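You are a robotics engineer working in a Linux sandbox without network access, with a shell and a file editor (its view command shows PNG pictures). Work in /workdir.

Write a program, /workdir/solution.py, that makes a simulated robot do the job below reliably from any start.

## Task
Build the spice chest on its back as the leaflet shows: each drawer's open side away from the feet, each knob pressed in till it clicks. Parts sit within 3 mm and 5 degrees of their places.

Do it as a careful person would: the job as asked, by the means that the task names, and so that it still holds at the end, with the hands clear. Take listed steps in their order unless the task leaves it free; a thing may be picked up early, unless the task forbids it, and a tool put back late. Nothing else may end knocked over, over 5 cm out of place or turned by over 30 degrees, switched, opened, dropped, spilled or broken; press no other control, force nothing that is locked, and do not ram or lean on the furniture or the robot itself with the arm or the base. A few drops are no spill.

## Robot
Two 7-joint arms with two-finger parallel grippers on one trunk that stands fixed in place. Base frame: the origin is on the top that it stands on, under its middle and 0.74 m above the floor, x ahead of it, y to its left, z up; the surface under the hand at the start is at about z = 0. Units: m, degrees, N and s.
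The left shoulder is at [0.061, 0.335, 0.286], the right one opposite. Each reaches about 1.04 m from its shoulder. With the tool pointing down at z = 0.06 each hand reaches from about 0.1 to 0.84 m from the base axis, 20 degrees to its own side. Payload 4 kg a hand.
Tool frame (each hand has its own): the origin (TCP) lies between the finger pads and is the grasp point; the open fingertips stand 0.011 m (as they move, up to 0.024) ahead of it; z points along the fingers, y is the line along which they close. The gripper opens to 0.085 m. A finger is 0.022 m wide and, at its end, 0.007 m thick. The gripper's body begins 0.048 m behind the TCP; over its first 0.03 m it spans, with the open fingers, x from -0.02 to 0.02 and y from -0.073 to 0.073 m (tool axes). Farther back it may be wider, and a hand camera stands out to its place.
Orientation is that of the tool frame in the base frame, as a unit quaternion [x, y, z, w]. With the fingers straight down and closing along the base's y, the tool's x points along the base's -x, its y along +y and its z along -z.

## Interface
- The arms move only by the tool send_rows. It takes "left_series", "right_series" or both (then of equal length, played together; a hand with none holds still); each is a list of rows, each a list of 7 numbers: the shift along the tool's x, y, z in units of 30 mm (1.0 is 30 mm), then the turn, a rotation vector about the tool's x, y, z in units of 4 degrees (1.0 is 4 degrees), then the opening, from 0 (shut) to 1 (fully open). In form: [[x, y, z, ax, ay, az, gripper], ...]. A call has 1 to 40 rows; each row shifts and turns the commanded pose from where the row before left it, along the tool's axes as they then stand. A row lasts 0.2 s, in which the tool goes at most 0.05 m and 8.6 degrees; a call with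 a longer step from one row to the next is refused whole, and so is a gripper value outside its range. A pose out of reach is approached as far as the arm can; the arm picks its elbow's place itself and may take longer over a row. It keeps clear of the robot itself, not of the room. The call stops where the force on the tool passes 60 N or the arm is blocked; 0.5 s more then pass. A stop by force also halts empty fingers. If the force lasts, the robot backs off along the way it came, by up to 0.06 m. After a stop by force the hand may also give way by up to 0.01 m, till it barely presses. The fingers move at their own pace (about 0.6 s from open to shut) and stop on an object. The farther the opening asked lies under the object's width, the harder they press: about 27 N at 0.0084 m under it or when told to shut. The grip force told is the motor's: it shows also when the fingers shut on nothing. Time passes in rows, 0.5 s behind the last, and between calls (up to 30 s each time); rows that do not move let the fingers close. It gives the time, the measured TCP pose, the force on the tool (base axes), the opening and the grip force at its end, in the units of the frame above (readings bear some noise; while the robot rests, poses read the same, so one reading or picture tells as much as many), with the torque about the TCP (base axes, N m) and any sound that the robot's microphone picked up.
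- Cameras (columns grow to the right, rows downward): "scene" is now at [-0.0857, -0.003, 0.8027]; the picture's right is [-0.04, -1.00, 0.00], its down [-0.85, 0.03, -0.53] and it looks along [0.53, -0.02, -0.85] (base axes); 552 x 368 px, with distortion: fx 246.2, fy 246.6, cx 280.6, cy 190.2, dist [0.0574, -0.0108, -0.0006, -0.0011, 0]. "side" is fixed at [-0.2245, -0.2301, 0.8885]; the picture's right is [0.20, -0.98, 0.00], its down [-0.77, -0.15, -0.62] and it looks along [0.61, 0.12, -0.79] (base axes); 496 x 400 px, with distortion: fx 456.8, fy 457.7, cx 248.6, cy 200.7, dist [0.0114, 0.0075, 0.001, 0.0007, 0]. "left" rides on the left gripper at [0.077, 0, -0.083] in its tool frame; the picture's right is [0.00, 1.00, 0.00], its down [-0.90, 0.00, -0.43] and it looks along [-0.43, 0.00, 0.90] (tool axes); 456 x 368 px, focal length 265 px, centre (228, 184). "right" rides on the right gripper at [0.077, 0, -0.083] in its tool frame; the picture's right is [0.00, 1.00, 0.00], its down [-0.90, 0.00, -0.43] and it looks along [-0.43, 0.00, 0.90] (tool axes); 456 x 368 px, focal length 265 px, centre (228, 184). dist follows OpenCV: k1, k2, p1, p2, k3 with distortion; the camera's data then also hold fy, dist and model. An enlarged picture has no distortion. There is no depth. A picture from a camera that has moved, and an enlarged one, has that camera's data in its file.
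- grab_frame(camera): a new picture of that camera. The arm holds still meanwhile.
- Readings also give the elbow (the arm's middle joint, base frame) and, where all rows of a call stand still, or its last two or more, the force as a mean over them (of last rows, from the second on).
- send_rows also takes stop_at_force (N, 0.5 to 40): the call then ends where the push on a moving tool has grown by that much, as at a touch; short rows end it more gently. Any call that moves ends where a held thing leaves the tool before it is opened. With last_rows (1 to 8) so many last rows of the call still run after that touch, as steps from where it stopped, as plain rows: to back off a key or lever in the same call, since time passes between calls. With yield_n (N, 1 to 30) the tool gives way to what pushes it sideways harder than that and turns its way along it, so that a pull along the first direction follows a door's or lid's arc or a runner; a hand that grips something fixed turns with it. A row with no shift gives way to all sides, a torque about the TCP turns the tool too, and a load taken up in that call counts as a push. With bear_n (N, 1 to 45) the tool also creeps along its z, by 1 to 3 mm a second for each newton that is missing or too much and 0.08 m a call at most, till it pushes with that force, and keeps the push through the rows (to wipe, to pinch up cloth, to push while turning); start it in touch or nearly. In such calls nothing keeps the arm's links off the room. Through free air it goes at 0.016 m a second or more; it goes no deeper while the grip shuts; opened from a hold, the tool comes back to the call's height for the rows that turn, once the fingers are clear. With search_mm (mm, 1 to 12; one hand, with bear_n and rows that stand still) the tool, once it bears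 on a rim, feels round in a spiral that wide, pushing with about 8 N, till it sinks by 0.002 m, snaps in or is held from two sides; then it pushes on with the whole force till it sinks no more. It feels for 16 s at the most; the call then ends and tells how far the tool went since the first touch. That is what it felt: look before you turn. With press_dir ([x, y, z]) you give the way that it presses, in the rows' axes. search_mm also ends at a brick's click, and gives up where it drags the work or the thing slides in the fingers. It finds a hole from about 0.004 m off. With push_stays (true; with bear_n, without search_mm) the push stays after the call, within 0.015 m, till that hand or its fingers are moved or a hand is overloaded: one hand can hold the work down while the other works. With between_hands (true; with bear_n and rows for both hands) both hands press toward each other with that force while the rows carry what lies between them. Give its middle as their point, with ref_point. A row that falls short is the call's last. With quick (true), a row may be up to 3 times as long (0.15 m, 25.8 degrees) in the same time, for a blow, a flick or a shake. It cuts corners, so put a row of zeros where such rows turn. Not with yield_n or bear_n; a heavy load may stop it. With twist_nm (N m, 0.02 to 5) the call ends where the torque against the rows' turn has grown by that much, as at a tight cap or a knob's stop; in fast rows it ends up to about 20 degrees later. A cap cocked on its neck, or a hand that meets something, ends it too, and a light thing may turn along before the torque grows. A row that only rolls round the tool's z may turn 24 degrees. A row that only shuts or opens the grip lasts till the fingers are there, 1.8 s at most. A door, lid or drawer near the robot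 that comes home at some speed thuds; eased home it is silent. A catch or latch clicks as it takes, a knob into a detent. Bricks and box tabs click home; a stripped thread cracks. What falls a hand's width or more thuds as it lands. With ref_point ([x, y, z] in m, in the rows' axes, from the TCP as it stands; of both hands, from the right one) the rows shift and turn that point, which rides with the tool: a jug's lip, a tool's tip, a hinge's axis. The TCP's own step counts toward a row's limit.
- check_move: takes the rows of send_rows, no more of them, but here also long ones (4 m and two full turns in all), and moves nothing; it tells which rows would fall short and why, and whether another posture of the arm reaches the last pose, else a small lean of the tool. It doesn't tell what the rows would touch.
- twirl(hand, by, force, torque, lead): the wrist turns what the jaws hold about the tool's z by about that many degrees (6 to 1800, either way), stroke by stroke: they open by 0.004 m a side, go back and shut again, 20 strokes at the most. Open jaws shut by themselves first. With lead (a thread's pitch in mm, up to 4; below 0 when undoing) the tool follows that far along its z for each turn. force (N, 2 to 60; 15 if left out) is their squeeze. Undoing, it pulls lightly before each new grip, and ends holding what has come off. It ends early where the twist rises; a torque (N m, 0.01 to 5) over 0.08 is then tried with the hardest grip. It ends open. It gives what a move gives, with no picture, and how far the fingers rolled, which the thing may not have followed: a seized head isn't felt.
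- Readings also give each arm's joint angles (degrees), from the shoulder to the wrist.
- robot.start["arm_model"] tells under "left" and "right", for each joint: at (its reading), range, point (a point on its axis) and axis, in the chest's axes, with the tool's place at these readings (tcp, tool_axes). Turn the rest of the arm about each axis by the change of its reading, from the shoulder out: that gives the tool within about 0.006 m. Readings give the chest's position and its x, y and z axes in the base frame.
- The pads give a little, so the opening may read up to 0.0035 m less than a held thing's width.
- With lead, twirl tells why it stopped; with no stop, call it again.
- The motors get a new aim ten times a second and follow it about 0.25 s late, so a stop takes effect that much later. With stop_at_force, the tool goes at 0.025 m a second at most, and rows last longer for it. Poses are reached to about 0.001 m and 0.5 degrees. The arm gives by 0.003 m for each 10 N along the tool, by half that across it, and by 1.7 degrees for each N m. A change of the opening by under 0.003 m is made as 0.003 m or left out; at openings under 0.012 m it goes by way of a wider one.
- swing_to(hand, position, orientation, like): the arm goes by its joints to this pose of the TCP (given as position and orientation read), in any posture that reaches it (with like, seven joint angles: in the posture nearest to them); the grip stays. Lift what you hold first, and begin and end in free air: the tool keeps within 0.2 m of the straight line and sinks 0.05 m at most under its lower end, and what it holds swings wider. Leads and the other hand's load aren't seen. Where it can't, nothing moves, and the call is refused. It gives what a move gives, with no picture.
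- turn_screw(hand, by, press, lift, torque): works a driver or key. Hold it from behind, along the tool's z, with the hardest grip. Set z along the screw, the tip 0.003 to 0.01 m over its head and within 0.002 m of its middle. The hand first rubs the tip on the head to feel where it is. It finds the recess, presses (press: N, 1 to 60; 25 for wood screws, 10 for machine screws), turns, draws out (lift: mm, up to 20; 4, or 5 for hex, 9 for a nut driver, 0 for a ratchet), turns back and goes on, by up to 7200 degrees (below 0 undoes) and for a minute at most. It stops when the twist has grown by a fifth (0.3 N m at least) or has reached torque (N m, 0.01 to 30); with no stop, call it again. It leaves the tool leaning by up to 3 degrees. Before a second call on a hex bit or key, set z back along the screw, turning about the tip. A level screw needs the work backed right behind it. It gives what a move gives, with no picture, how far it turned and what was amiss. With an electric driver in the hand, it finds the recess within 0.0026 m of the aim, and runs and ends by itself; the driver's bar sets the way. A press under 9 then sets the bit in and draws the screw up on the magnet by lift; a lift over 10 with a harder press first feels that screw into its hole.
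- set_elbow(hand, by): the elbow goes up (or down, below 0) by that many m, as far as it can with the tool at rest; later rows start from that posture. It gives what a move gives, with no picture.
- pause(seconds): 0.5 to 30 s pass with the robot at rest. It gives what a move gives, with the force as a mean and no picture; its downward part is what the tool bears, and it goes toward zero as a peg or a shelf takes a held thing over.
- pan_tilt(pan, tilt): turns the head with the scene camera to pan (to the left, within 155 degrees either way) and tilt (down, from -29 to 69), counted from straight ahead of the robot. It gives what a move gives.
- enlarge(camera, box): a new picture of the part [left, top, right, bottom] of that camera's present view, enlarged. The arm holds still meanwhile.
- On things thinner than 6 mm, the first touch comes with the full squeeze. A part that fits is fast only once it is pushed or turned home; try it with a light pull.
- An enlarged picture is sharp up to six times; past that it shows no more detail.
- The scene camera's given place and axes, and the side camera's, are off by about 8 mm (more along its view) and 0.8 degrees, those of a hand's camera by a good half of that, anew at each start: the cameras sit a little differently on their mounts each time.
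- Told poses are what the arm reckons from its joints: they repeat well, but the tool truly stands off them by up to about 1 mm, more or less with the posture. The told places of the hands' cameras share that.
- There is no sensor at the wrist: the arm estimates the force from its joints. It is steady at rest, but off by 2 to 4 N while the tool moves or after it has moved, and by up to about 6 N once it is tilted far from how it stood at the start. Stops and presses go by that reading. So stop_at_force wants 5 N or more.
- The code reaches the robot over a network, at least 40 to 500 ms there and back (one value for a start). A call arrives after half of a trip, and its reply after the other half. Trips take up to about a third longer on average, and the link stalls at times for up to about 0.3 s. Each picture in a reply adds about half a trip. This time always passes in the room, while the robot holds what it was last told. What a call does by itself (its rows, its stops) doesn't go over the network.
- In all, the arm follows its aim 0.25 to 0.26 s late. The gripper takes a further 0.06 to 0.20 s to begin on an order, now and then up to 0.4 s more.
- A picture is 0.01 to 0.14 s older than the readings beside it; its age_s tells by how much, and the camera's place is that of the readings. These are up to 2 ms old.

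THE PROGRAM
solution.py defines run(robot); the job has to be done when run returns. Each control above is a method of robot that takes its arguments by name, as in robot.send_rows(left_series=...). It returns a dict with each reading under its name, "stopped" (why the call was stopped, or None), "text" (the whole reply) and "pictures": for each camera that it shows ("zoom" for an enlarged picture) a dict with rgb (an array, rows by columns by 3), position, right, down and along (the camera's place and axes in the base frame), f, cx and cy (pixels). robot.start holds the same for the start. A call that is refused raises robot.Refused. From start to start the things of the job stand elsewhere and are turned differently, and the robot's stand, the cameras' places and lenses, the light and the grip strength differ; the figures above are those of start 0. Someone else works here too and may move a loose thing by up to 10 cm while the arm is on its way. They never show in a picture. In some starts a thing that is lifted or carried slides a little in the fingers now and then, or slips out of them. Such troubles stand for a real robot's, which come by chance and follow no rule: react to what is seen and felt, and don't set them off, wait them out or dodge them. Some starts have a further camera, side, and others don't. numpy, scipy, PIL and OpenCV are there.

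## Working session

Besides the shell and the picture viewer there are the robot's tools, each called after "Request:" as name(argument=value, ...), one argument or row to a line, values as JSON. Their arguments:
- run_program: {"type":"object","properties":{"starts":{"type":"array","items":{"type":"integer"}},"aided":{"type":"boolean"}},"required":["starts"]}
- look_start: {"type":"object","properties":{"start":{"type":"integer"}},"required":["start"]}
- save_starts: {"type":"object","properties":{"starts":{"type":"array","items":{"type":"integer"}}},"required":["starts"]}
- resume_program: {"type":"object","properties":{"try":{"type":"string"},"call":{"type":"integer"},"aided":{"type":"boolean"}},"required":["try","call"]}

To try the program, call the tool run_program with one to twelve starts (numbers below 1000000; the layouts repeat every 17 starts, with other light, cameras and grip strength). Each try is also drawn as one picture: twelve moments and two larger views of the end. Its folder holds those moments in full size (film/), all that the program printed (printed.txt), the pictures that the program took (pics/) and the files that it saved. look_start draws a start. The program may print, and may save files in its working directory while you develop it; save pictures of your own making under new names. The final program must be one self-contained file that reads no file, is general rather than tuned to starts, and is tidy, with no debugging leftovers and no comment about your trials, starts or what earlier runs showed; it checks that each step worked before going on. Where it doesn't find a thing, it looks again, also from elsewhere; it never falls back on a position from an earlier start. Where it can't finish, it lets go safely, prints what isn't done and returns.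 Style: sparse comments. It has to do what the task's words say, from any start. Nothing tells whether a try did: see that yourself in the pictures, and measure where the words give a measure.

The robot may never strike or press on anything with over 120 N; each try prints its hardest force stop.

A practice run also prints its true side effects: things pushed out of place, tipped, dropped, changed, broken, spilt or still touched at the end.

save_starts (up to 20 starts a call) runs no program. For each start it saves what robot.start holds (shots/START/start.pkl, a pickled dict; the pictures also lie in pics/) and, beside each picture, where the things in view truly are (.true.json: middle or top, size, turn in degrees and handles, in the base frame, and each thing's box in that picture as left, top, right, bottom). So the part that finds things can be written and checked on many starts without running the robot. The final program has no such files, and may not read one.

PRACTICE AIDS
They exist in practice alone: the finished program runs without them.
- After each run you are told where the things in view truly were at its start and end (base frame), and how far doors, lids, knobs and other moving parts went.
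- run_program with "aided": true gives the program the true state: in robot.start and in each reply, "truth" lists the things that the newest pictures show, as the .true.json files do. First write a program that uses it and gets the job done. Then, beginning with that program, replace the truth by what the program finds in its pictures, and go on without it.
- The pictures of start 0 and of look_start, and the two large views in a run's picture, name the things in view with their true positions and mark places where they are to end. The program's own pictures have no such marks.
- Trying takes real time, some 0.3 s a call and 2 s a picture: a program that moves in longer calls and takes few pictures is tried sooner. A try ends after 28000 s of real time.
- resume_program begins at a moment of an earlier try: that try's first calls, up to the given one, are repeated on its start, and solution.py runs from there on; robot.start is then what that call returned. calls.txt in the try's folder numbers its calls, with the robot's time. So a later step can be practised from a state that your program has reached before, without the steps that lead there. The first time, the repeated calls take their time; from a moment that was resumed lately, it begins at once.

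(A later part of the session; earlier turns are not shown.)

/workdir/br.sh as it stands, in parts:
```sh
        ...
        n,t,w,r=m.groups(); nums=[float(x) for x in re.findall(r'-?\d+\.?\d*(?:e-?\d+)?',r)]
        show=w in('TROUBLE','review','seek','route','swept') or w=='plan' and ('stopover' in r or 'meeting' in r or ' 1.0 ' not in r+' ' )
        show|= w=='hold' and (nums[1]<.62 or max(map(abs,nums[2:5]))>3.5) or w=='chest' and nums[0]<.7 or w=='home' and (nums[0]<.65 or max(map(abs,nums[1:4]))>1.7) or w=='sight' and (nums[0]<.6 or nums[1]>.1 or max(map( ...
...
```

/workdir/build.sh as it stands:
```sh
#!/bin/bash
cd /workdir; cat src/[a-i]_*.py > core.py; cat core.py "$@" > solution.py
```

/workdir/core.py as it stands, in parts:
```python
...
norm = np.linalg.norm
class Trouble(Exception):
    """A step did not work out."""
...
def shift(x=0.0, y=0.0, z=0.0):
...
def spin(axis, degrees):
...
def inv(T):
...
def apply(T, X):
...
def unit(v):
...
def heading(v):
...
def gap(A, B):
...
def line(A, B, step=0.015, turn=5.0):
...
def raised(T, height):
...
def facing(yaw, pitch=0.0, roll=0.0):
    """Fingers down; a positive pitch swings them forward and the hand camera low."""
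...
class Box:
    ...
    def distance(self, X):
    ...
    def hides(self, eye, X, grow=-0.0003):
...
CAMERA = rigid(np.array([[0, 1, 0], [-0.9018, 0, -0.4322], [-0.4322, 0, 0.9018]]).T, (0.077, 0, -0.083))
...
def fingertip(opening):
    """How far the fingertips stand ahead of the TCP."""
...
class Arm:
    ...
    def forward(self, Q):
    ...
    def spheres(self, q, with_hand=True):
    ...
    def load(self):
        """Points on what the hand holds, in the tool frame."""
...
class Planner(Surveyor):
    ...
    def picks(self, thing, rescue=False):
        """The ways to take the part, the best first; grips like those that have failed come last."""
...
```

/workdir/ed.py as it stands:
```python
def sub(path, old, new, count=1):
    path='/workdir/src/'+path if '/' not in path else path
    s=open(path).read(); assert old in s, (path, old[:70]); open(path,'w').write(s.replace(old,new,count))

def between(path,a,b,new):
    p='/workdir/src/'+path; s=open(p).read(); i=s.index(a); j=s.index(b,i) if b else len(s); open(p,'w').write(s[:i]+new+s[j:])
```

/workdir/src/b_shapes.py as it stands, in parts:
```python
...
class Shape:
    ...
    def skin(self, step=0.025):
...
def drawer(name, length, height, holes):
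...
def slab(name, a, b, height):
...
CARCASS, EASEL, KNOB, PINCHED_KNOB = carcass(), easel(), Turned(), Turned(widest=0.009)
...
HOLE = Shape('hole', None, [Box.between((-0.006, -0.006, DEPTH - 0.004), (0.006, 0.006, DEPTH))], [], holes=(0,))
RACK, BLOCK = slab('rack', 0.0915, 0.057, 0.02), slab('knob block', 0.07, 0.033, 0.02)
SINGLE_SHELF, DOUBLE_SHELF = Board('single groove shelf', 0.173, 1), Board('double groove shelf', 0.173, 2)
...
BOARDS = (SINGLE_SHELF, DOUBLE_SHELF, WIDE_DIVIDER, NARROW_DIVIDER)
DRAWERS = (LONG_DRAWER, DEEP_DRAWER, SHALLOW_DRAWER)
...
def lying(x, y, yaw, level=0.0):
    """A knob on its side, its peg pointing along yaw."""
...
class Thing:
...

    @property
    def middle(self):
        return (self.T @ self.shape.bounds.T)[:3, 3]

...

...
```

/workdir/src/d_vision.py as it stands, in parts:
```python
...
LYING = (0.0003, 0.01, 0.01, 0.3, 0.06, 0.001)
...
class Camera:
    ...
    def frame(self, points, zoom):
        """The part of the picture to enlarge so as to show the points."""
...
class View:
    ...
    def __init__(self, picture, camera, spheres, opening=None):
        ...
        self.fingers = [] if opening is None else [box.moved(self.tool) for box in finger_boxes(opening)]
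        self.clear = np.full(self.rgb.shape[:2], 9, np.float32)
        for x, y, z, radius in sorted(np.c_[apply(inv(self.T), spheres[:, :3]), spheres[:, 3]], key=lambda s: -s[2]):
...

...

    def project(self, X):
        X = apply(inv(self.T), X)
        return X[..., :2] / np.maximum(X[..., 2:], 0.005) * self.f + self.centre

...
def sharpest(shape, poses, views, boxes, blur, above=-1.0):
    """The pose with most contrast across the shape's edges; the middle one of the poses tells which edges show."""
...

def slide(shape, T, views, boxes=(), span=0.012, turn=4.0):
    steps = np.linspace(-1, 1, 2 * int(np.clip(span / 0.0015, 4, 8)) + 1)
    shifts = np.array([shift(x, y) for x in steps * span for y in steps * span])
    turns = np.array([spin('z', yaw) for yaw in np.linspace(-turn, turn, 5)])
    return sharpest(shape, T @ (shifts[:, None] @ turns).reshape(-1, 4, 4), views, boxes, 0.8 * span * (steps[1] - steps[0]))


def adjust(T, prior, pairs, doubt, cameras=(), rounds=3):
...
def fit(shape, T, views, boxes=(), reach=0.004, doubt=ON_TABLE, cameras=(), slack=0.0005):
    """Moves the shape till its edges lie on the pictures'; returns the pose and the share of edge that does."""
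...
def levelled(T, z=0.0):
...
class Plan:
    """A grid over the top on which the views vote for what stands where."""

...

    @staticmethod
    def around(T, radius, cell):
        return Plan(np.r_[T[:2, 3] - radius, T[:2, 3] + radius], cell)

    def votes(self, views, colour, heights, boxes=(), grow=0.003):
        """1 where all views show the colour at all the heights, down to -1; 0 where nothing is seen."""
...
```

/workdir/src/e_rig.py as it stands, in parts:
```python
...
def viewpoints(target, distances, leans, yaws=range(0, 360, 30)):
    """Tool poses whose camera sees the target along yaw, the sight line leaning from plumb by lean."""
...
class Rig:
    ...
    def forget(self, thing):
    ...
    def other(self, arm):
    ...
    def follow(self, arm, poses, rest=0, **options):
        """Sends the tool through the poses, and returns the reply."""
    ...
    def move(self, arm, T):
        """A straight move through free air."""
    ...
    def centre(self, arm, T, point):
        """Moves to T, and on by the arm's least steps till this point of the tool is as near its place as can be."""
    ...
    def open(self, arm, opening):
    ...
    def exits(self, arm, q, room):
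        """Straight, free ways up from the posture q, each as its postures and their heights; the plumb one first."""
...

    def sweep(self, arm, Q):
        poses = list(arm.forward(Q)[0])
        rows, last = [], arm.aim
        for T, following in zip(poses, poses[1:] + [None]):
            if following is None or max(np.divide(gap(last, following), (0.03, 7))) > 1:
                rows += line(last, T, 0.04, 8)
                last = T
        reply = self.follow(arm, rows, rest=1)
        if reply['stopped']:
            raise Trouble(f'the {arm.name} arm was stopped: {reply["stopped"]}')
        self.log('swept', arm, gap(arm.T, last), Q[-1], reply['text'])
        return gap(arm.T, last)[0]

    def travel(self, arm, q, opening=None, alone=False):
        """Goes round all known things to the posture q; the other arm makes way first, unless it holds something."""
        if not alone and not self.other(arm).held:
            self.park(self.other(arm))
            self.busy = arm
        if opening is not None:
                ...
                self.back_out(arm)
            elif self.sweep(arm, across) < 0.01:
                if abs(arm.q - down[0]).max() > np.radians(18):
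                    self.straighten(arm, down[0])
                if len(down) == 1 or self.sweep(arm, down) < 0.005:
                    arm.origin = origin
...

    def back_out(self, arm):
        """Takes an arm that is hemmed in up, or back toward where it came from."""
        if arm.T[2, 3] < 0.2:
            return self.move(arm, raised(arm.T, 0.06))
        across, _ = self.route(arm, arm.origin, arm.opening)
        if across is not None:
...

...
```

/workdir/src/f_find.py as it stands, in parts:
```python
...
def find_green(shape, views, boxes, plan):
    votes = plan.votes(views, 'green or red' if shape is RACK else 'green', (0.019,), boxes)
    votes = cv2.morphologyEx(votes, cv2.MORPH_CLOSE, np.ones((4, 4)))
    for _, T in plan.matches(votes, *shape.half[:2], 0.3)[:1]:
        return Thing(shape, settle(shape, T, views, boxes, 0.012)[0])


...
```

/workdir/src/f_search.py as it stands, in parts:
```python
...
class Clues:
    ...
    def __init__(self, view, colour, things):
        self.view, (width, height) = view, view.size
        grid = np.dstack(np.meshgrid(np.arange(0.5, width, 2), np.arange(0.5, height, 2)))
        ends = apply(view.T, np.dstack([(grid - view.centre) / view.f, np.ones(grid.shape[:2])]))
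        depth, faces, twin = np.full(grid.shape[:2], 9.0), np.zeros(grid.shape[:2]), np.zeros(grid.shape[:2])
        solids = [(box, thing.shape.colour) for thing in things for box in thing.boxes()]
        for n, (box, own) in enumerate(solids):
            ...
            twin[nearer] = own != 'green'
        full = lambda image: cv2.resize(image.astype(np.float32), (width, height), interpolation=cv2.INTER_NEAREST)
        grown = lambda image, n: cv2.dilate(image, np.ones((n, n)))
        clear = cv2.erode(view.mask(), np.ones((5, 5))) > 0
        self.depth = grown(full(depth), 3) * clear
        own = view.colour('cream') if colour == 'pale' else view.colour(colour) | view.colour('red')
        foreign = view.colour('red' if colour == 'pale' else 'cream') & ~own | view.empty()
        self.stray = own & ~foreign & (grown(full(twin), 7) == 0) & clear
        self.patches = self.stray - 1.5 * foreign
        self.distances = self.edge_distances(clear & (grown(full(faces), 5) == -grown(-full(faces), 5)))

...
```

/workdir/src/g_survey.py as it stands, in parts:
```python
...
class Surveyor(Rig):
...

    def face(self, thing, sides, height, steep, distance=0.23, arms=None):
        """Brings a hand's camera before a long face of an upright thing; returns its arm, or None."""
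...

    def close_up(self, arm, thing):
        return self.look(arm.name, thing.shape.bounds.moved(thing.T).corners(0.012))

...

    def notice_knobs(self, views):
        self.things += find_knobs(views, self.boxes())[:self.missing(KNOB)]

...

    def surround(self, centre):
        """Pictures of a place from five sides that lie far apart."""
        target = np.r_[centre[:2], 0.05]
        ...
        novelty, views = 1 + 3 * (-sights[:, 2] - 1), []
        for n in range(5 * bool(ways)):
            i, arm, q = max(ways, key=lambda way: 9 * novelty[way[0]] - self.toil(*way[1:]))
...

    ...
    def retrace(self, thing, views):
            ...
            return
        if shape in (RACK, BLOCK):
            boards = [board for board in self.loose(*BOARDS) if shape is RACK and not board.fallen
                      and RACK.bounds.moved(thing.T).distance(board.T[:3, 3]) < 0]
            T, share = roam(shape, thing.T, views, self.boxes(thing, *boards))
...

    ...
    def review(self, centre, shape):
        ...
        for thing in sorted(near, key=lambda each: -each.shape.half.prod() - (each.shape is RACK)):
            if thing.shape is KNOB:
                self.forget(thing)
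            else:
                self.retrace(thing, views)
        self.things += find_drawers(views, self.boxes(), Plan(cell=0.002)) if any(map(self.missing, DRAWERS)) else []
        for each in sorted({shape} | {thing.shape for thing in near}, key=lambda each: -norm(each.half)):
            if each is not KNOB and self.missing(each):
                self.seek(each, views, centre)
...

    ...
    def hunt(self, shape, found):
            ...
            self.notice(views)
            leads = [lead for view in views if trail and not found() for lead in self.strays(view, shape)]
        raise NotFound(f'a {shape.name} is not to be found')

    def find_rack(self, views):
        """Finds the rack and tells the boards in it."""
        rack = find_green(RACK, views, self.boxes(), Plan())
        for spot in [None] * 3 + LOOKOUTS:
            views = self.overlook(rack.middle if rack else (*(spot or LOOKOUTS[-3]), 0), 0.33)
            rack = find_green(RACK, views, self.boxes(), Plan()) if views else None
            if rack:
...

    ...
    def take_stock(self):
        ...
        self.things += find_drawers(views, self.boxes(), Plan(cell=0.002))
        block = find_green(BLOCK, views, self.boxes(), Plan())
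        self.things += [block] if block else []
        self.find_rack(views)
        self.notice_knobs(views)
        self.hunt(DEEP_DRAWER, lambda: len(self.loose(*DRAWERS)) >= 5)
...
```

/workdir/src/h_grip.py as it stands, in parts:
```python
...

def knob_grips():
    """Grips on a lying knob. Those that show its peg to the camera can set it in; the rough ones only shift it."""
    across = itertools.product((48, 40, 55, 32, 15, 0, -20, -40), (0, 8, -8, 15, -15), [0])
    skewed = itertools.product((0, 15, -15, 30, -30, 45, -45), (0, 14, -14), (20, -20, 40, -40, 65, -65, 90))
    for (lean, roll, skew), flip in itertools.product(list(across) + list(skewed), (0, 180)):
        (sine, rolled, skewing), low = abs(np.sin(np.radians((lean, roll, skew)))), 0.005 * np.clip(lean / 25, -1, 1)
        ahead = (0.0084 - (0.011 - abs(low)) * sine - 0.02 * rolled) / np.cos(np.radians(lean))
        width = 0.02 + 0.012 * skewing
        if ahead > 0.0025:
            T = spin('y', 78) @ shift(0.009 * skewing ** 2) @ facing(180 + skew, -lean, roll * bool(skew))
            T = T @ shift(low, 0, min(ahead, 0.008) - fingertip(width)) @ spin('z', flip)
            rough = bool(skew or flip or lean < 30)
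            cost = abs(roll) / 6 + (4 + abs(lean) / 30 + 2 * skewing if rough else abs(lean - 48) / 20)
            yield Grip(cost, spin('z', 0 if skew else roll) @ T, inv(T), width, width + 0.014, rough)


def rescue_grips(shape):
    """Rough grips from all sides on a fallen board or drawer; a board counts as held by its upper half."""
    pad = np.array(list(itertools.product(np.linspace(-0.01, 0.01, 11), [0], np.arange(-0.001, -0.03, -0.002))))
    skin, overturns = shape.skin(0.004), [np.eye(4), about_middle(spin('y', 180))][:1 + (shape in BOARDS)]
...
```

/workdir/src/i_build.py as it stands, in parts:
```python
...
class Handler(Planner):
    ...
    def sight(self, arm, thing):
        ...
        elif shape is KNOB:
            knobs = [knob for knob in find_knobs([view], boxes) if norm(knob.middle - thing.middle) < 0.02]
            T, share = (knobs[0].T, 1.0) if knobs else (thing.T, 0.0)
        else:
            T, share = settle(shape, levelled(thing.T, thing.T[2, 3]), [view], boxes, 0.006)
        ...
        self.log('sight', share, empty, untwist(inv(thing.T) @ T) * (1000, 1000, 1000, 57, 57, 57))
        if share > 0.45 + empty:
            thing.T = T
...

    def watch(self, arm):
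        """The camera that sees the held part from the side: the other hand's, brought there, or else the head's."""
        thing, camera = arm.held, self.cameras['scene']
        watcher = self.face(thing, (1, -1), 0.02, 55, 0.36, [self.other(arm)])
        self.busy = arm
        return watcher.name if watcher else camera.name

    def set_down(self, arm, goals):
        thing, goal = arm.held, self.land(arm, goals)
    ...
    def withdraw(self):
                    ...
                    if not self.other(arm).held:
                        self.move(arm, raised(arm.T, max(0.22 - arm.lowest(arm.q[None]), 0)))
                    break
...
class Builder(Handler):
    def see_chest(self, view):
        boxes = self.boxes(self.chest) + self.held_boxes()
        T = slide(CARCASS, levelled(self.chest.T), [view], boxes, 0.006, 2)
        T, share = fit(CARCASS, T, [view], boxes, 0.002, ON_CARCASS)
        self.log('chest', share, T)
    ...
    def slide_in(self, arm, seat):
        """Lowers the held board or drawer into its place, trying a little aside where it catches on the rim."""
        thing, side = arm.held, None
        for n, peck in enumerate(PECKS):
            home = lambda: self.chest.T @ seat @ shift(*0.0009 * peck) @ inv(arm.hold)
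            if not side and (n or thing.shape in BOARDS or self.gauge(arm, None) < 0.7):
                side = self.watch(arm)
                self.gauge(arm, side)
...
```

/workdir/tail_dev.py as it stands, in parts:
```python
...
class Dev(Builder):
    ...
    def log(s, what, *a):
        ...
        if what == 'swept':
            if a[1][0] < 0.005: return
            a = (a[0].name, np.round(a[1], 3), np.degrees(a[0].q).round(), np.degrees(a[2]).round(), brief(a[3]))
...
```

View /tmp/m.png

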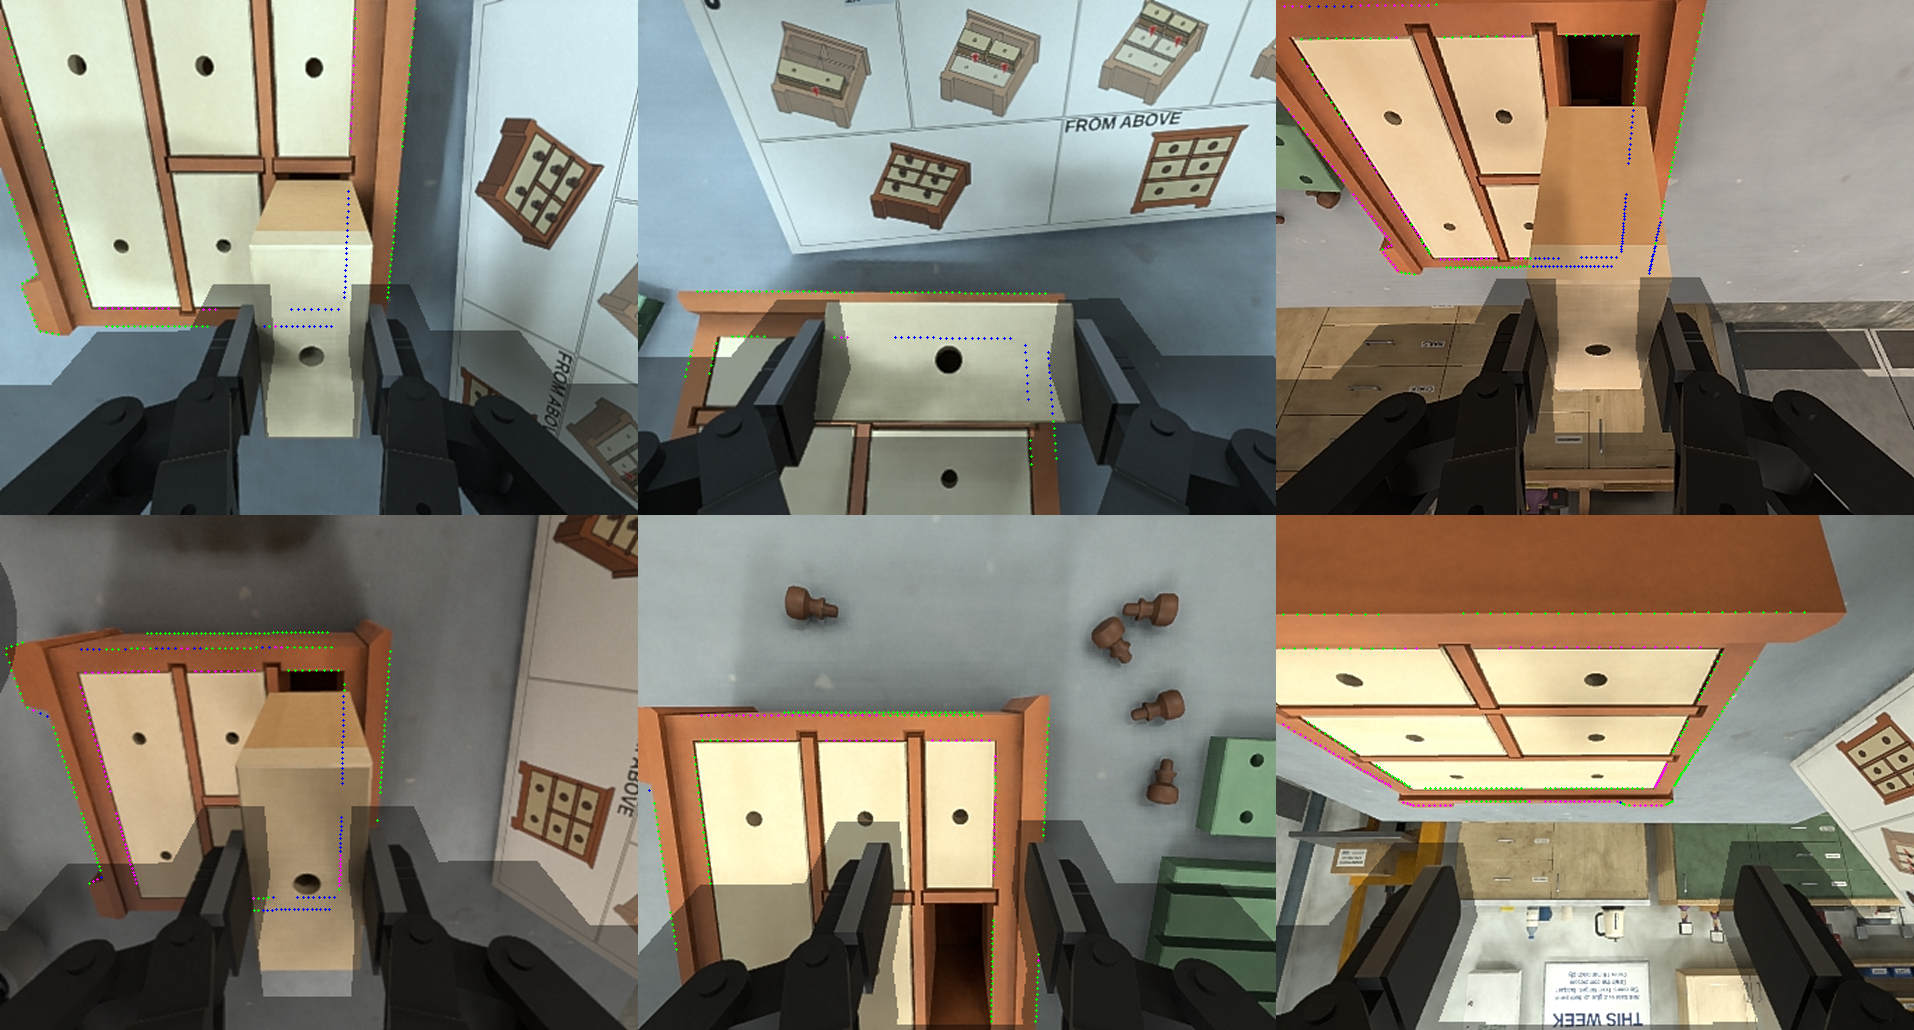

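```bash
cd /workdir; python3 - <<'E'
from ed import *
sub('b_shapes.py',"slab('knob block', 0.07, 0.033, 0.02)","slab('knob block', 0.072, 0.034, 0.0175)")
between('d_vision.py',"        self.clear = np.full(self.rgb.shape[:2], 9","    @property\n    def T(self)",'''        rays, centres = unit(self.rays(4)), apply(inv(self.T), spheres[:, :3])
        along = rays @ centres.T
        met = (along > 0) & ((centres ** 2).sum(1) - along ** 2 < (1.1 * spheres[:, 3]) ** 2)
        self.clear = self.spread(np.where(met, along * rays[..., 2:], 9).min(2, initial=9))

''')
sub('d_vision.py','''    def project(self, X):
        X = apply(inv(self.T), X)''','''    def rays(self, step):
        """The rays through a coarse grid of pixels, in the camera's frame."""
        grid = np.dstack(np.meshgrid(*[np.arange((step - 1) / 2, n, step) for n in self.size]))
        return np.dstack([(grid - self.centre) / self.f, np.ones(grid.shape[:2])])

    def spread(self, coarse):
        return cv2.resize(coarse.astype(np.float32), self.size.tolist(), interpolation=cv2.INTER_NEAREST)

    def project(self, X):
        X = apply(inv(self.T), X)''')
sub('f_search.py','''        self.view, (width, height) = view, view.size
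        grid = np.dstack(np.meshgrid(np.arange(0.5, width, 2), np.arange(0.5, height, 2)))
        ends = apply(view.T, np.dstack([(grid - view.centre) / view.f, np.ones(grid.shape[:2])]))
        depth, faces, twin = np.full(grid.shape[:2], 9.0), np.zeros(grid.shape[:2]), np.zeros(grid.shape[:2])
''','''        self.view, ends = view, apply(view.T, view.rays(2))
        depth, faces, twin = (np.full(ends.shape[:2], value) for value in (9.0, 0.0, 0.0))
''')
sub('f_search.py','''        full = lambda image: cv2.resize(image.astype(np.float32), (width, height), interpolation=cv2.INTER_NEAREST)
''','''        depth, faces, twin = map(view.spread, (depth, faces, twin))
''')
sub('f_search.py','grown(full(depth), 3)','grown(depth, 3)'); sub('f_search.py','grown(full(twin), 7)','grown(twin, 7)')
sub('f_search.py','(grown(full(faces), 5) == -grown(-full(faces), 5))','(grown(faces, 5) == -grown(-faces, 5))')
# knob grips
between('h_grip.py','def knob_grips():','def rescue_grips','''def knob_grips():
    """Grips on a lying knob. Those that show its peg to the camera can set it in; the rough ones only shift it."""
    across = itertools.product((48, 40, 55, 32, 15, 0, -20, -40), (0, 8, -8, 15, -15), [0], [0])
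    skewed = itertools.product((0, 15, -15, 30, -30, 45, -45), (0, 14, -14), (20, -20, 40, -40, 65, -65, 90), [0])
    offside = itertools.product((0, 10, -10), [0], (0, 20, -20, 40, -40, 65, -65, 90), (0.006, -0.006))
    for (lean, roll, skew, aside), flip in itertools.product(list(across) + list(skewed) + list(offside), (0, 180)):
        sine, rolled, skewing = abs(np.sin(np.radians((lean, roll, skew))))
        low = aside or 0.005 * np.clip(lean / 25, -1, 1)
        ahead = (0.0084 - (0.011 - low * np.sign(lean)) * sine - 0.02 * rolled) / np.cos(np.radians(lean))
        width = 0.02 + 0.012 * skewing
        if ahead > 0.0025:
            T = spin('y', 78) @ shift(0.009 * skewing ** 2) @ facing(180 + skew, -lean, roll * bool(skew))
            T = T @ shift(low, 0, min(ahead, 0.008) - fingertip(width)) @ spin('z', flip)
            rough = bool(skew or flip or lean < 30)
            cost = abs(roll) / 6 + (4 + abs(lean) / 30 + 2 * skewing + bool(aside) if rough else abs(lean - 48) / 20)
            yield Grip(cost, spin('z', 0 if skew else roll) @ T, inv(T), width, width + 0.014, rough)


''')
# sight of a knob
sub('i_build.py','''            knobs = [knob for knob in find_knobs([view], boxes) if norm(knob.middle - thing.middle) < 0.02]
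            T, share = (knobs[0].T, 1.0) if knobs else (thing.T, 0.0)
''','''            starts = [knob.T for knob in find_knobs([view], boxes) if norm(knob.middle - thing.middle) < 0.02]
            starts.append(slide(KNOB, thing.T @ spin('y', 78), [view], boxes, 0.004, 8, spin('y', -78)))
            T, share = max((fit(KNOB, T, [view], boxes, 0.0015, LYING) for T in starts), key=lambda each: each[1])
''')
sub('d_vision.py','''def slide(shape, T, views, boxes=(), span=0.012, turn=4.0):
    steps = np.linspace(-1, 1, 2 * int(np.clip(span / 0.0015, 4, 8)) + 1)
    shifts = np.array([shift(x, y) for x in steps * span for y in steps * span])
    turns = np.array([spin('z', yaw) for yaw in np.linspace(-turn, turn, 5)])
    return sharpest(shape, T @ (shifts[:, None] @ turns).reshape(-1, 4, 4), views, boxes, 0.8 * span * (steps[1] - steps[0]))''',
'''def slide(shape, T, views, boxes=(), span=0.012, turn=4.0):
    """The best of the poses that are shifted over the top by up to span, and turned by up to so many degrees."""
    steps, base = np.linspace(-span, span, 2 * int(np.clip(span / 0.0015, 4, 8)) + 1), levelled(T, T[2, 3])
    shifts = np.array([shift(x, y) for x in steps for y in steps])
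    turns = np.array([spin('z', yaw) for yaw in np.linspace(-turn, turn, 5)])
    poses = base @ (shifts[:, None] @ turns).reshape(-1, 4, 4) @ inv(base) @ T
    return sharpest(shape, poses, views, boxes, 0.8 * (steps[1] - steps[0]))''')
sub('i_build.py',"slide(KNOB, thing.T @ spin('y', 78), [view], boxes, 0.004, 8, spin('y', -78))","slide(KNOB, thing.T, [view], boxes, 0.004, 8)")
sub('i_build.py',"        if share > 0.45 + empty:","        if share > (0.6 if shape is KNOB else 0.45) + empty:")
# carcass edges next to drawers
sub('i_build.py','''        boxes = self.boxes(self.chest) + self.held_boxes()
        T = slide(CARCASS''','''        boxes = self.boxes(self.chest) + self.held_boxes()
        boxes += [Box(box.T, box.half + 0.002) for drawer in self.fitted(*DRAWERS) for box in drawer.boxes()]
        T = slide(CARCASS''')
# faces by bearing
between('g_survey.py','    def face(self, thing, sides','    def close_up','''    def face(self, thing, sides, height, steep, distance=0.23, arms=None, axis=1):
        """Brings a hand's camera before a long face of an upright thing, or an end; returns its arm, or None."""
        T, (a, b) = thing.T @ spin('z', 90 * axis - 90), thing.shape.half[[1 - axis, axis]]
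        boxes, poses, penalties = self.boxes(thing), [], []
        for holder in self.arms:
            if holder.held:
                boxes += [Box(shift(*sphere[:3]), [0.75 * sphere[3]] * 3) for sphere in holder.spheres(holder.q, False)]
        for side, lean, turn in itertools.product(sides, (steep, steep - 10, steep + 15, 8 - steep), range(-45, 46, 15)):
            probes = apply(T, [(x * min(a, 0.03), side * b, height) for x in (-1, 1)])
            pose, = viewpoints(probes.mean(0), [distance], [lean], [heading(T[:3, 0]) - 90 * side * np.sign(lean) + turn])
            if not any(box.hides(apply(pose, CAMERA[:3, 3]), probes).any() for box in boxes):
                poses.append(pose)
                penalties.append(abs(turn) / 20 + (lean != steep))
        return self.visit(poses, arms, penalties=penalties)

''')
between('i_build.py','    def watch(self, arm):','    def set_down','''    def watch(self, arm):
        """The camera that sees the held part along the line of the jaws: the other hand's, or else the head's."""
        axis = abs(arm.hold[1, :2]).argmax()
        watcher = self.face(arm.held, (1, -1), 0.02, 55, 0.36, [self.other(arm)], axis)
        self.busy = arm
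        return watcher.name if watcher else 'scene'

''')
sub('i_build.py','''        thing, side = arm.held, None
        for n, peck in enumerate(PECKS):
            home = lambda: self.chest.T @ seat @ shift(*0.0009 * peck) @ inv(arm.hold)
            if not side and (n or thing.shape in BOARDS or self.gauge(arm, None) < 0.7):
''','''        thing, side, hold = arm.held, None, arm.hold
        overhead = (abs(apply(inv(hold), CAMERA[:3, 3])) < thing.shape.half + 0.015)[:2].all()
        for n, peck in enumerate(PECKS):
            home = lambda: self.chest.T @ seat @ shift(*0.0009 * peck) @ inv(arm.hold)
            if not side and (n or overhead or thing.shape in BOARDS or self.gauge(arm, None) < 0.7
                             or gap(hold, arm.hold)[1] > 2):
''')
# withdraw along a free way
sub('e_rig.py','''    def back_out(self, arm):
        """Takes an arm that is hemmed in up, or back toward where it came from."""
        if arm.T[2, 3] < 0.2:
            return self.move(arm, raised(arm.T, 0.06))
''','''    def rise(self, arm, by):
        """Takes the hand up along the freest straight way."""
        height, room = arm.T[2, 3] + by, lambda Q: self.room(arm, Q, arm.opening, load=arm.load(), parked=False)
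        Q, levels = max(self.exits(arm, arm.q, room), key=lambda each: min(each[1][-1], height))
        if by > 0:
            self.sweep(arm, Q[:np.searchsorted(levels, height) + 1])

    def back_out(self, arm):
        """Takes an arm that is hemmed in up, or back toward where it came from."""
        if arm.T[2, 3] < 0.2:
            return self.move(arm, raised(arm.T, 0.06))
''')
sub('i_build.py',"self.move(arm, raised(arm.T, max(0.22 - arm.lowest(arm.q[None]), 0)))","self.rise(arm, 0.22 - arm.lowest(arm.q[None]))")
between('e_rig.py','    def sweep(self, arm, Q):','    def travel','''    def sweep(self, arm, Q):
        """Takes the tool along these postures, a stretch at a time; whether it kept to them."""
        poses = list(arm.forward(Q)[0])
        rows, last = [], arm.aim
        for T, following in zip(poses, poses[1:] + [None]):
            if following is None or max(np.divide(gap(last, following), (0.03, 7))) > 1:
                rows += line(last, T, 0.04, 8)
                last = T
        for stretch in np.array_split(np.array(rows), len(rows) // 16 + 1):
            reply = self.follow(arm, stretch, rest=1)
            self.log('swept', arm, gap(arm.T, stretch[-1]), Q[-1], reply['text'], reply['stopped'])
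            if reply['stopped'] and 'near the robot' not in reply['stopped']:
                raise Trouble(f'the {arm.name} arm was stopped: {reply["stopped"]}')
            if reply['stopped'] or gap(arm.T, stretch[-1])[0] > 0.008:
                return False
        return True

''')
sub('e_rig.py',"elif self.sweep(arm, across) < 0.01:","elif self.sweep(arm, across):")
sub('e_rig.py',"if len(down) == 1 or self.sweep(arm, down) < 0.005:","if len(down) == 1 or self.sweep(arm, down):")
sub('/workdir/tail_dev.py',"if a[1][0] < 0.005: return","if a[1][0] < 0.005 and not a[4]: return")
# the block
sub('f_find.py',"votes = plan.votes(views, 'green or red' if shape is RACK else 'green', (0.019,), boxes)","votes = plan.votes(views, 'green or red' if shape is RACK else 'green', (2 * shape.half[2] - 0.001,), boxes)")
sub('g_survey.py','''        if shape in (RACK, BLOCK):
            boards = [board for board in self.loose(*BOARDS) if shape is RACK and not board.fallen
                      and RACK''','''        if shape is RACK:
            boards = [board for board in self.loose(*BOARDS) if not board.fallen
                      and RACK''')
sub('g_survey.py','''            if thing.shape is KNOB:
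                self.forget(thing)
            else:
                self.retrace(thing, views)
''','''            if thing.shape is KNOB:
                self.forget(thing)
            elif thing.shape is not BLOCK:
                self.retrace(thing, views)
        self.notice_block(views, centre)
''')
sub('g_survey.py','''    def notice_knobs(self, views):''','''    def notice_block(self, views, centre, radius=0.25):
        old = self.loose(BLOCK)
        plan = Plan(np.r_[centre[:2] - radius, centre[:2] + radius])
        block, share = find_green(BLOCK, views, self.boxes(*old), plan)
        self.log('block', share, block and block.middle * 1000)
        if share > (0.6 if old else 0):
            self.things = [thing for thing in self.things if thing not in old] + [block]

    def notice_knobs(self, views):''')
sub('f_find.py','''        return Thing(shape, settle(shape, T, views, boxes, 0.012)[0])
''','''        T, share = settle(shape, T, views, boxes, 0.012)
        return Thing(shape, T), share
    return None, 0.0
''')
sub('g_survey.py',"rack = find_green(RACK, views, self.boxes(), Plan())\n","rack, _ = find_green(RACK, views, self.boxes(), Plan())\n")
sub('g_survey.py',"rack = find_green(RACK, views, self.boxes(), Plan()) if views else None","rack = find_green(RACK, views, self.boxes(), Plan())[0] if views else None")
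sub('g_survey.py','''        block = find_green(BLOCK, views, self.boxes(), Plan())
        self.things += [block] if block else []
        self.find_rack(views)
''','''        self.notice_block(views, np.array([0.4, 0.1]), 0.7)
        self.find_rack(views)
        spot = (self.loose(BLOCK) or self.loose(RACK))[0].middle
        close = self.surround(spot, 2)
        self.notice_block(close, spot)
        views += close
''')
sub('g_survey.py','''    def surround(self, centre):
        """Pictures of a place from five sides that lie far apart."""''','''    def surround(self, centre, count=5):
        """Pictures of a place from sides that lie far apart."""''')
sub('g_survey.py',"range(5 * bool(ways))","range(count * bool(ways))")
sub('g_survey.py','''            if each is not KNOB and self.missing(each):''','''            if each is not KNOB and self.missing(each):''')
sub('d_vision.py','''    @staticmethod
    def around(T, radius, cell):
        return Plan(np.r_[T[:2, 3] - radius, T[:2, 3] + radius], cell)

''','')
sub('/workdir/br.sh',"show=w in('TROUBLE',","show=w=='block' and nums[0]<.75 and int(n)>58 or w in('TROUBLE',")
E
grep -n "Plan.around" src/*.py; ./build.sh tail_dev.py
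cat > t_feas.py <<'E'
from t_state import *
for folder in sys.argv[1:]:
    S=pickle.load(open(f'runs/{folder}/states.pkl','rb')); m,s=world(folder,9); out=[]
    for th in s.loose(KNOB):
        t0=time.time()
        try:
            w=s.plan(th,alike(KNOB,s.chest.T@SEATS[11][1])); out.append(f"{w.arm.name[0]}{w.grip.cost:.1f}{'*'*(w.stopover is not None)}{'' if w.arm.caution==1 else '!%s'%w.arm.caution}")
        except Trouble: out.append(f'FAIL{(th.middle[:2]*1000).round()}')
    print(folder,*out,round(time.time()-t0,1),flush=True)
E
export OPENBLAS_NUM_THREADS=1; python3 t_feas.py 025_start11 025_start12 025_start13 025_start14 025_start15 025_start16 021_start2 & python3 t_feas.py 021_start7 021_start8 024_start1 024_start4 024_start9 024_start10; wait
```

```text
025_start11 l0.0 l4.0* l0.8 l2.1 l6.8* l7.0* 3.3
021_start7 l4.0* l4.0* l0.0 l6.8* l5.7* l0.0 1.4
025_start12 l0.4 l6.8* l0.0 l4.0* l0.0 l4.0* 3.2
021_start8 l5.8* l5.2* l0.8 l0.0 l0.0 l6.3* l8.3* 3.6
024_start1 r0.4 r0.3 r0.0 r0.0 l6.3* r2.1 1.7
025_start13 l4.0* l5.7* r5.8* l2.1 l0.0 l6.0* 2.8
024_start4 l0.0 l4.0* r6.5*!0.5 l0.0 l0.0 l0.0 1.1
025_start14 l6.8* l2.1 r4.0* l4.0* l0.0 l4.7* 2.5
024_start9 l0.8 l5.8* r4.0* r0.4 l4.0* l0.8 1.2
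025_start15 r4.0* l0.8 l5.3* r0.4 l5.3* l5.3* 2.8
024_start10 l4.7* l6.3* r0.4 r5.7* l0.3 l5.8* 2.8
025_start16 l4.7* l4.0* l2.1 l5.7* r4.0* l5.2* 3.3
021_start2 l5.3* l5.2* l4.7* l4.7* l4.0* l0.8 1.2
```

```bash
cd /workdir; python3 - <<'E'
from ed import *
sub('g_survey.py',"leads = [lead for view in views if trail and not found() for lead in self.strays(view, shape)]","leads = [lead for view in views if (trail or shape is KNOB) and not found() for lead in self.strays(view, shape)]")
E
./build.sh tail_dev.py; cat > t_feas2.py <<'E'
from t_state import *
rng=np.random.default_rng(int(sys.argv[1]))
for folder in sys.argv[2:]:
    m,s=world(folder,9); ks=s.loose(KNOB); P=np.array([k.middle[:2] for k in ks]); out=[]
    for k in ks: s.things.remove(k)
    n=0
    while n<14:
        p=P[rng.integers(len(P))]+rng.normal(size=2)*0.05; th=Thing(KNOB,lying(*p,rng.uniform(0,360)))
        X=apply(th.T,KNOB.skin(.005)); ds=[(min(b.distance(X).min() for b in t.boxes()),t.shape.name) for t in s.things]+[(norm((X-a.base)[:,:2],axis=1).min()-.05,'col') for a in s.arms]
        ds.sort()
        if ds[0][0]<0 or ds[0][0]>.03 or p[0]<.07: continue
        n+=1; s.things.append(th)
        try:
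            w=s.plan(th,alike(KNOB,s.chest.T@SEATS[11][1]))
        except Trouble: out.append(f'FAIL{(th.middle[:2]*1000).round()} {[(round(float(d)*1000),nm[:5]) for d,nm in ds[:2]]}')
        s.things.pop()
    print(folder,*out,flush=True)
E
export OPENBLAS_NUM_THREADS=1; python3 t_feas2.py 0 025_start11 025_start12 025_start13 025_start14 025_start15 025_start16 & python3 t_feas2.py 1 021_start7 021_start8 024_start1 024_start4 024_start9 024_start10; wait
python3 - <<'E'
from t_state import *
for f in sorted(glob.glob('runs/02[145]_*')):
    m,s=world(f[5:],9); out=[]
    for th in s.loose(KNOB):
        X=apply(th.T,KNOB.skin(.005)); ds=sorted([(min(b.distance(X).min() for b in t.boxes()),t.shape.name) for t in s.things if t is not th]+[(norm((X-a.base)[:,:2],axis=1).min()-.05,'col') for a in s.arms])
        if ds[0][0]<.03: out.append(f'{ds[0][0]*1000:.0f}{ds[0][1][:6]}')
    print(f[5:],*out,end='; ')
E
```

```text
021_start7
025_start11
021_start8
025_start12
024_start1
025_start13 FAIL[118. 274.] [(10, 'col'), (58, 'knob ')]
024_start4 FAIL[161. 313.] [(14, 'carca'), (33, 'col')] FAIL[177. 279.] [(4, 'carca'), (37, 'long ')] FAIL[134. 323.] [(7, 'col'), (43, 'carca')] FAIL[128. 288.] [(13, 'col'), (46, 'carca')]
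025_start14
024_start9
025_start15 FAIL[120. 350.] [(3, 'col'), (57, 'carca')]
024_start10
025_start16
021_start2 7knob b; 021_start4 -5knob 6col -5knob -0carcas 27knob b 15leafle; 021_start7 26knob 22knob 4knob b 27knob 9col; 021_start8 18carcas 18knob 27rack 16knob b 1leafle; 024_start1 22knob 30knob b 23knob -8knob b 23carcas; 024_start10 11carcas 19col 7knob b; 024_start4 6col -1carcas 27knob b; 024_start9 24knob 7knob 20knob b 23rack 3knob; 025_start11 -5knob b 3knob b; 025_start12 11col 8knob b 26leafle 14knob 8rack; 025_start13 30carcas 27carcas 1knob b; 025_start14 19knob b 3leafle 25knob b; 025_start15 1knob b 19knob -4knob b; 025_start16 13carcas 24knob -7knob b -3carcas; 
```

```bash
cd /workdir; cat > t_tmp.py <<'E'
from t_state import *
for folder,p in (('025_start13',(.118,.274)),('024_start4',(.128,.288)),('024_start4',(.177,.279)),('025_start15',(.12,.35))):
    m,s=world(folder,9)
    for k in s.loose(KNOB): s.things.remove(k)
    out=[]
    for yaw in range(0,360,30):
        th=Thing(KNOB,lying(*p,yaw)); th.T=shift(*(np.array(p)-th.middle[:2]))@th.T; s.things.append(th)
        for a in s.arms: a.caution=.15
        out.append((len(s.picks(th)),len(s.picks(th,True)))); s.things.pop()
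    print(folder,p,out)
E
OPENBLAS_NUM_THREADS=1 python3 t_tmp.py
```

```text
025_start13 (0.118, 0.274) [(0, 0), (2, 0), (3, 0), (7, 1), (5, 0), (5, 0), (7, 1), (7, 2), (1, 0), (1, 0), (0, 0), (1, 0)]
024_start4 (0.128, 0.288) [(0, 0), (0, 0), (1, 0), (11, 3), (8, 0), (0, 0), (2, 0), (3, 0), (0, 0), (0, 0), (0, 0), (0, 0)]
024_start4 (0.177, 0.279) [(4, 0), (6, 0), (5, 0), (2, 0), (2, 0), (0, 0), (0, 0), (0, 0), (1, 0), (2, 0), (2, 0), (3, 0)]
025_start15 (0.12, 0.35) [(0, 0), (0, 0), (0, 0), (0, 0), (0, 0), (0, 0), (0, 0), (0, 0), (2, 0), (0, 0), (0, 0), (0, 0)]
```

```bash
cd /workdir; python3 - <<'E'
from ed import *
sub('h_grip.py',"(48, 40, 55, 32, 15, 0, -20, -40)","(48, 40, 55, 32, 15, 0, -20, -40, -55)")
sub('h_grip.py',"(0, 15, -15, 30, -30, 45, -45), (0, 14, -14), (20,","range(-60, 61, 15), (0, 14, -14), (20,")
E
./build.sh tail_dev.py; OPENBLAS_NUM_THREADS=1 python3 t_tmp.py
```

```text
025_start13 (0.118, 0.274) [(0, 0), (2, 0), (3, 0), (7, 1), (5, 0), (5, 0), (7, 1), (8, 2), (1, 0), (1, 0), (0, 0), (1, 0)]
024_start4 (0.128, 0.288) [(0, 0), (0, 0), (1, 0), (11, 3), (8, 0), (0, 0), (2, 0), (3, 0), (0, 0), (0, 0), (0, 0), (0, 0)]
024_start4 (0.177, 0.279) [(4, 0), (6, 0), (5, 0), (2, 0), (2, 0), (0, 0), (0, 0), (0, 0), (1, 0), (2, 0), (2, 0), (3, 0)]
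025_start15 (0.12, 0.35) [(0, 0), (0, 0), (0, 0), (0, 0), (0, 0), (0, 0), (0, 0), (0, 0), (2, 0), (0, 0), (0, 0), (0, 0)]
```

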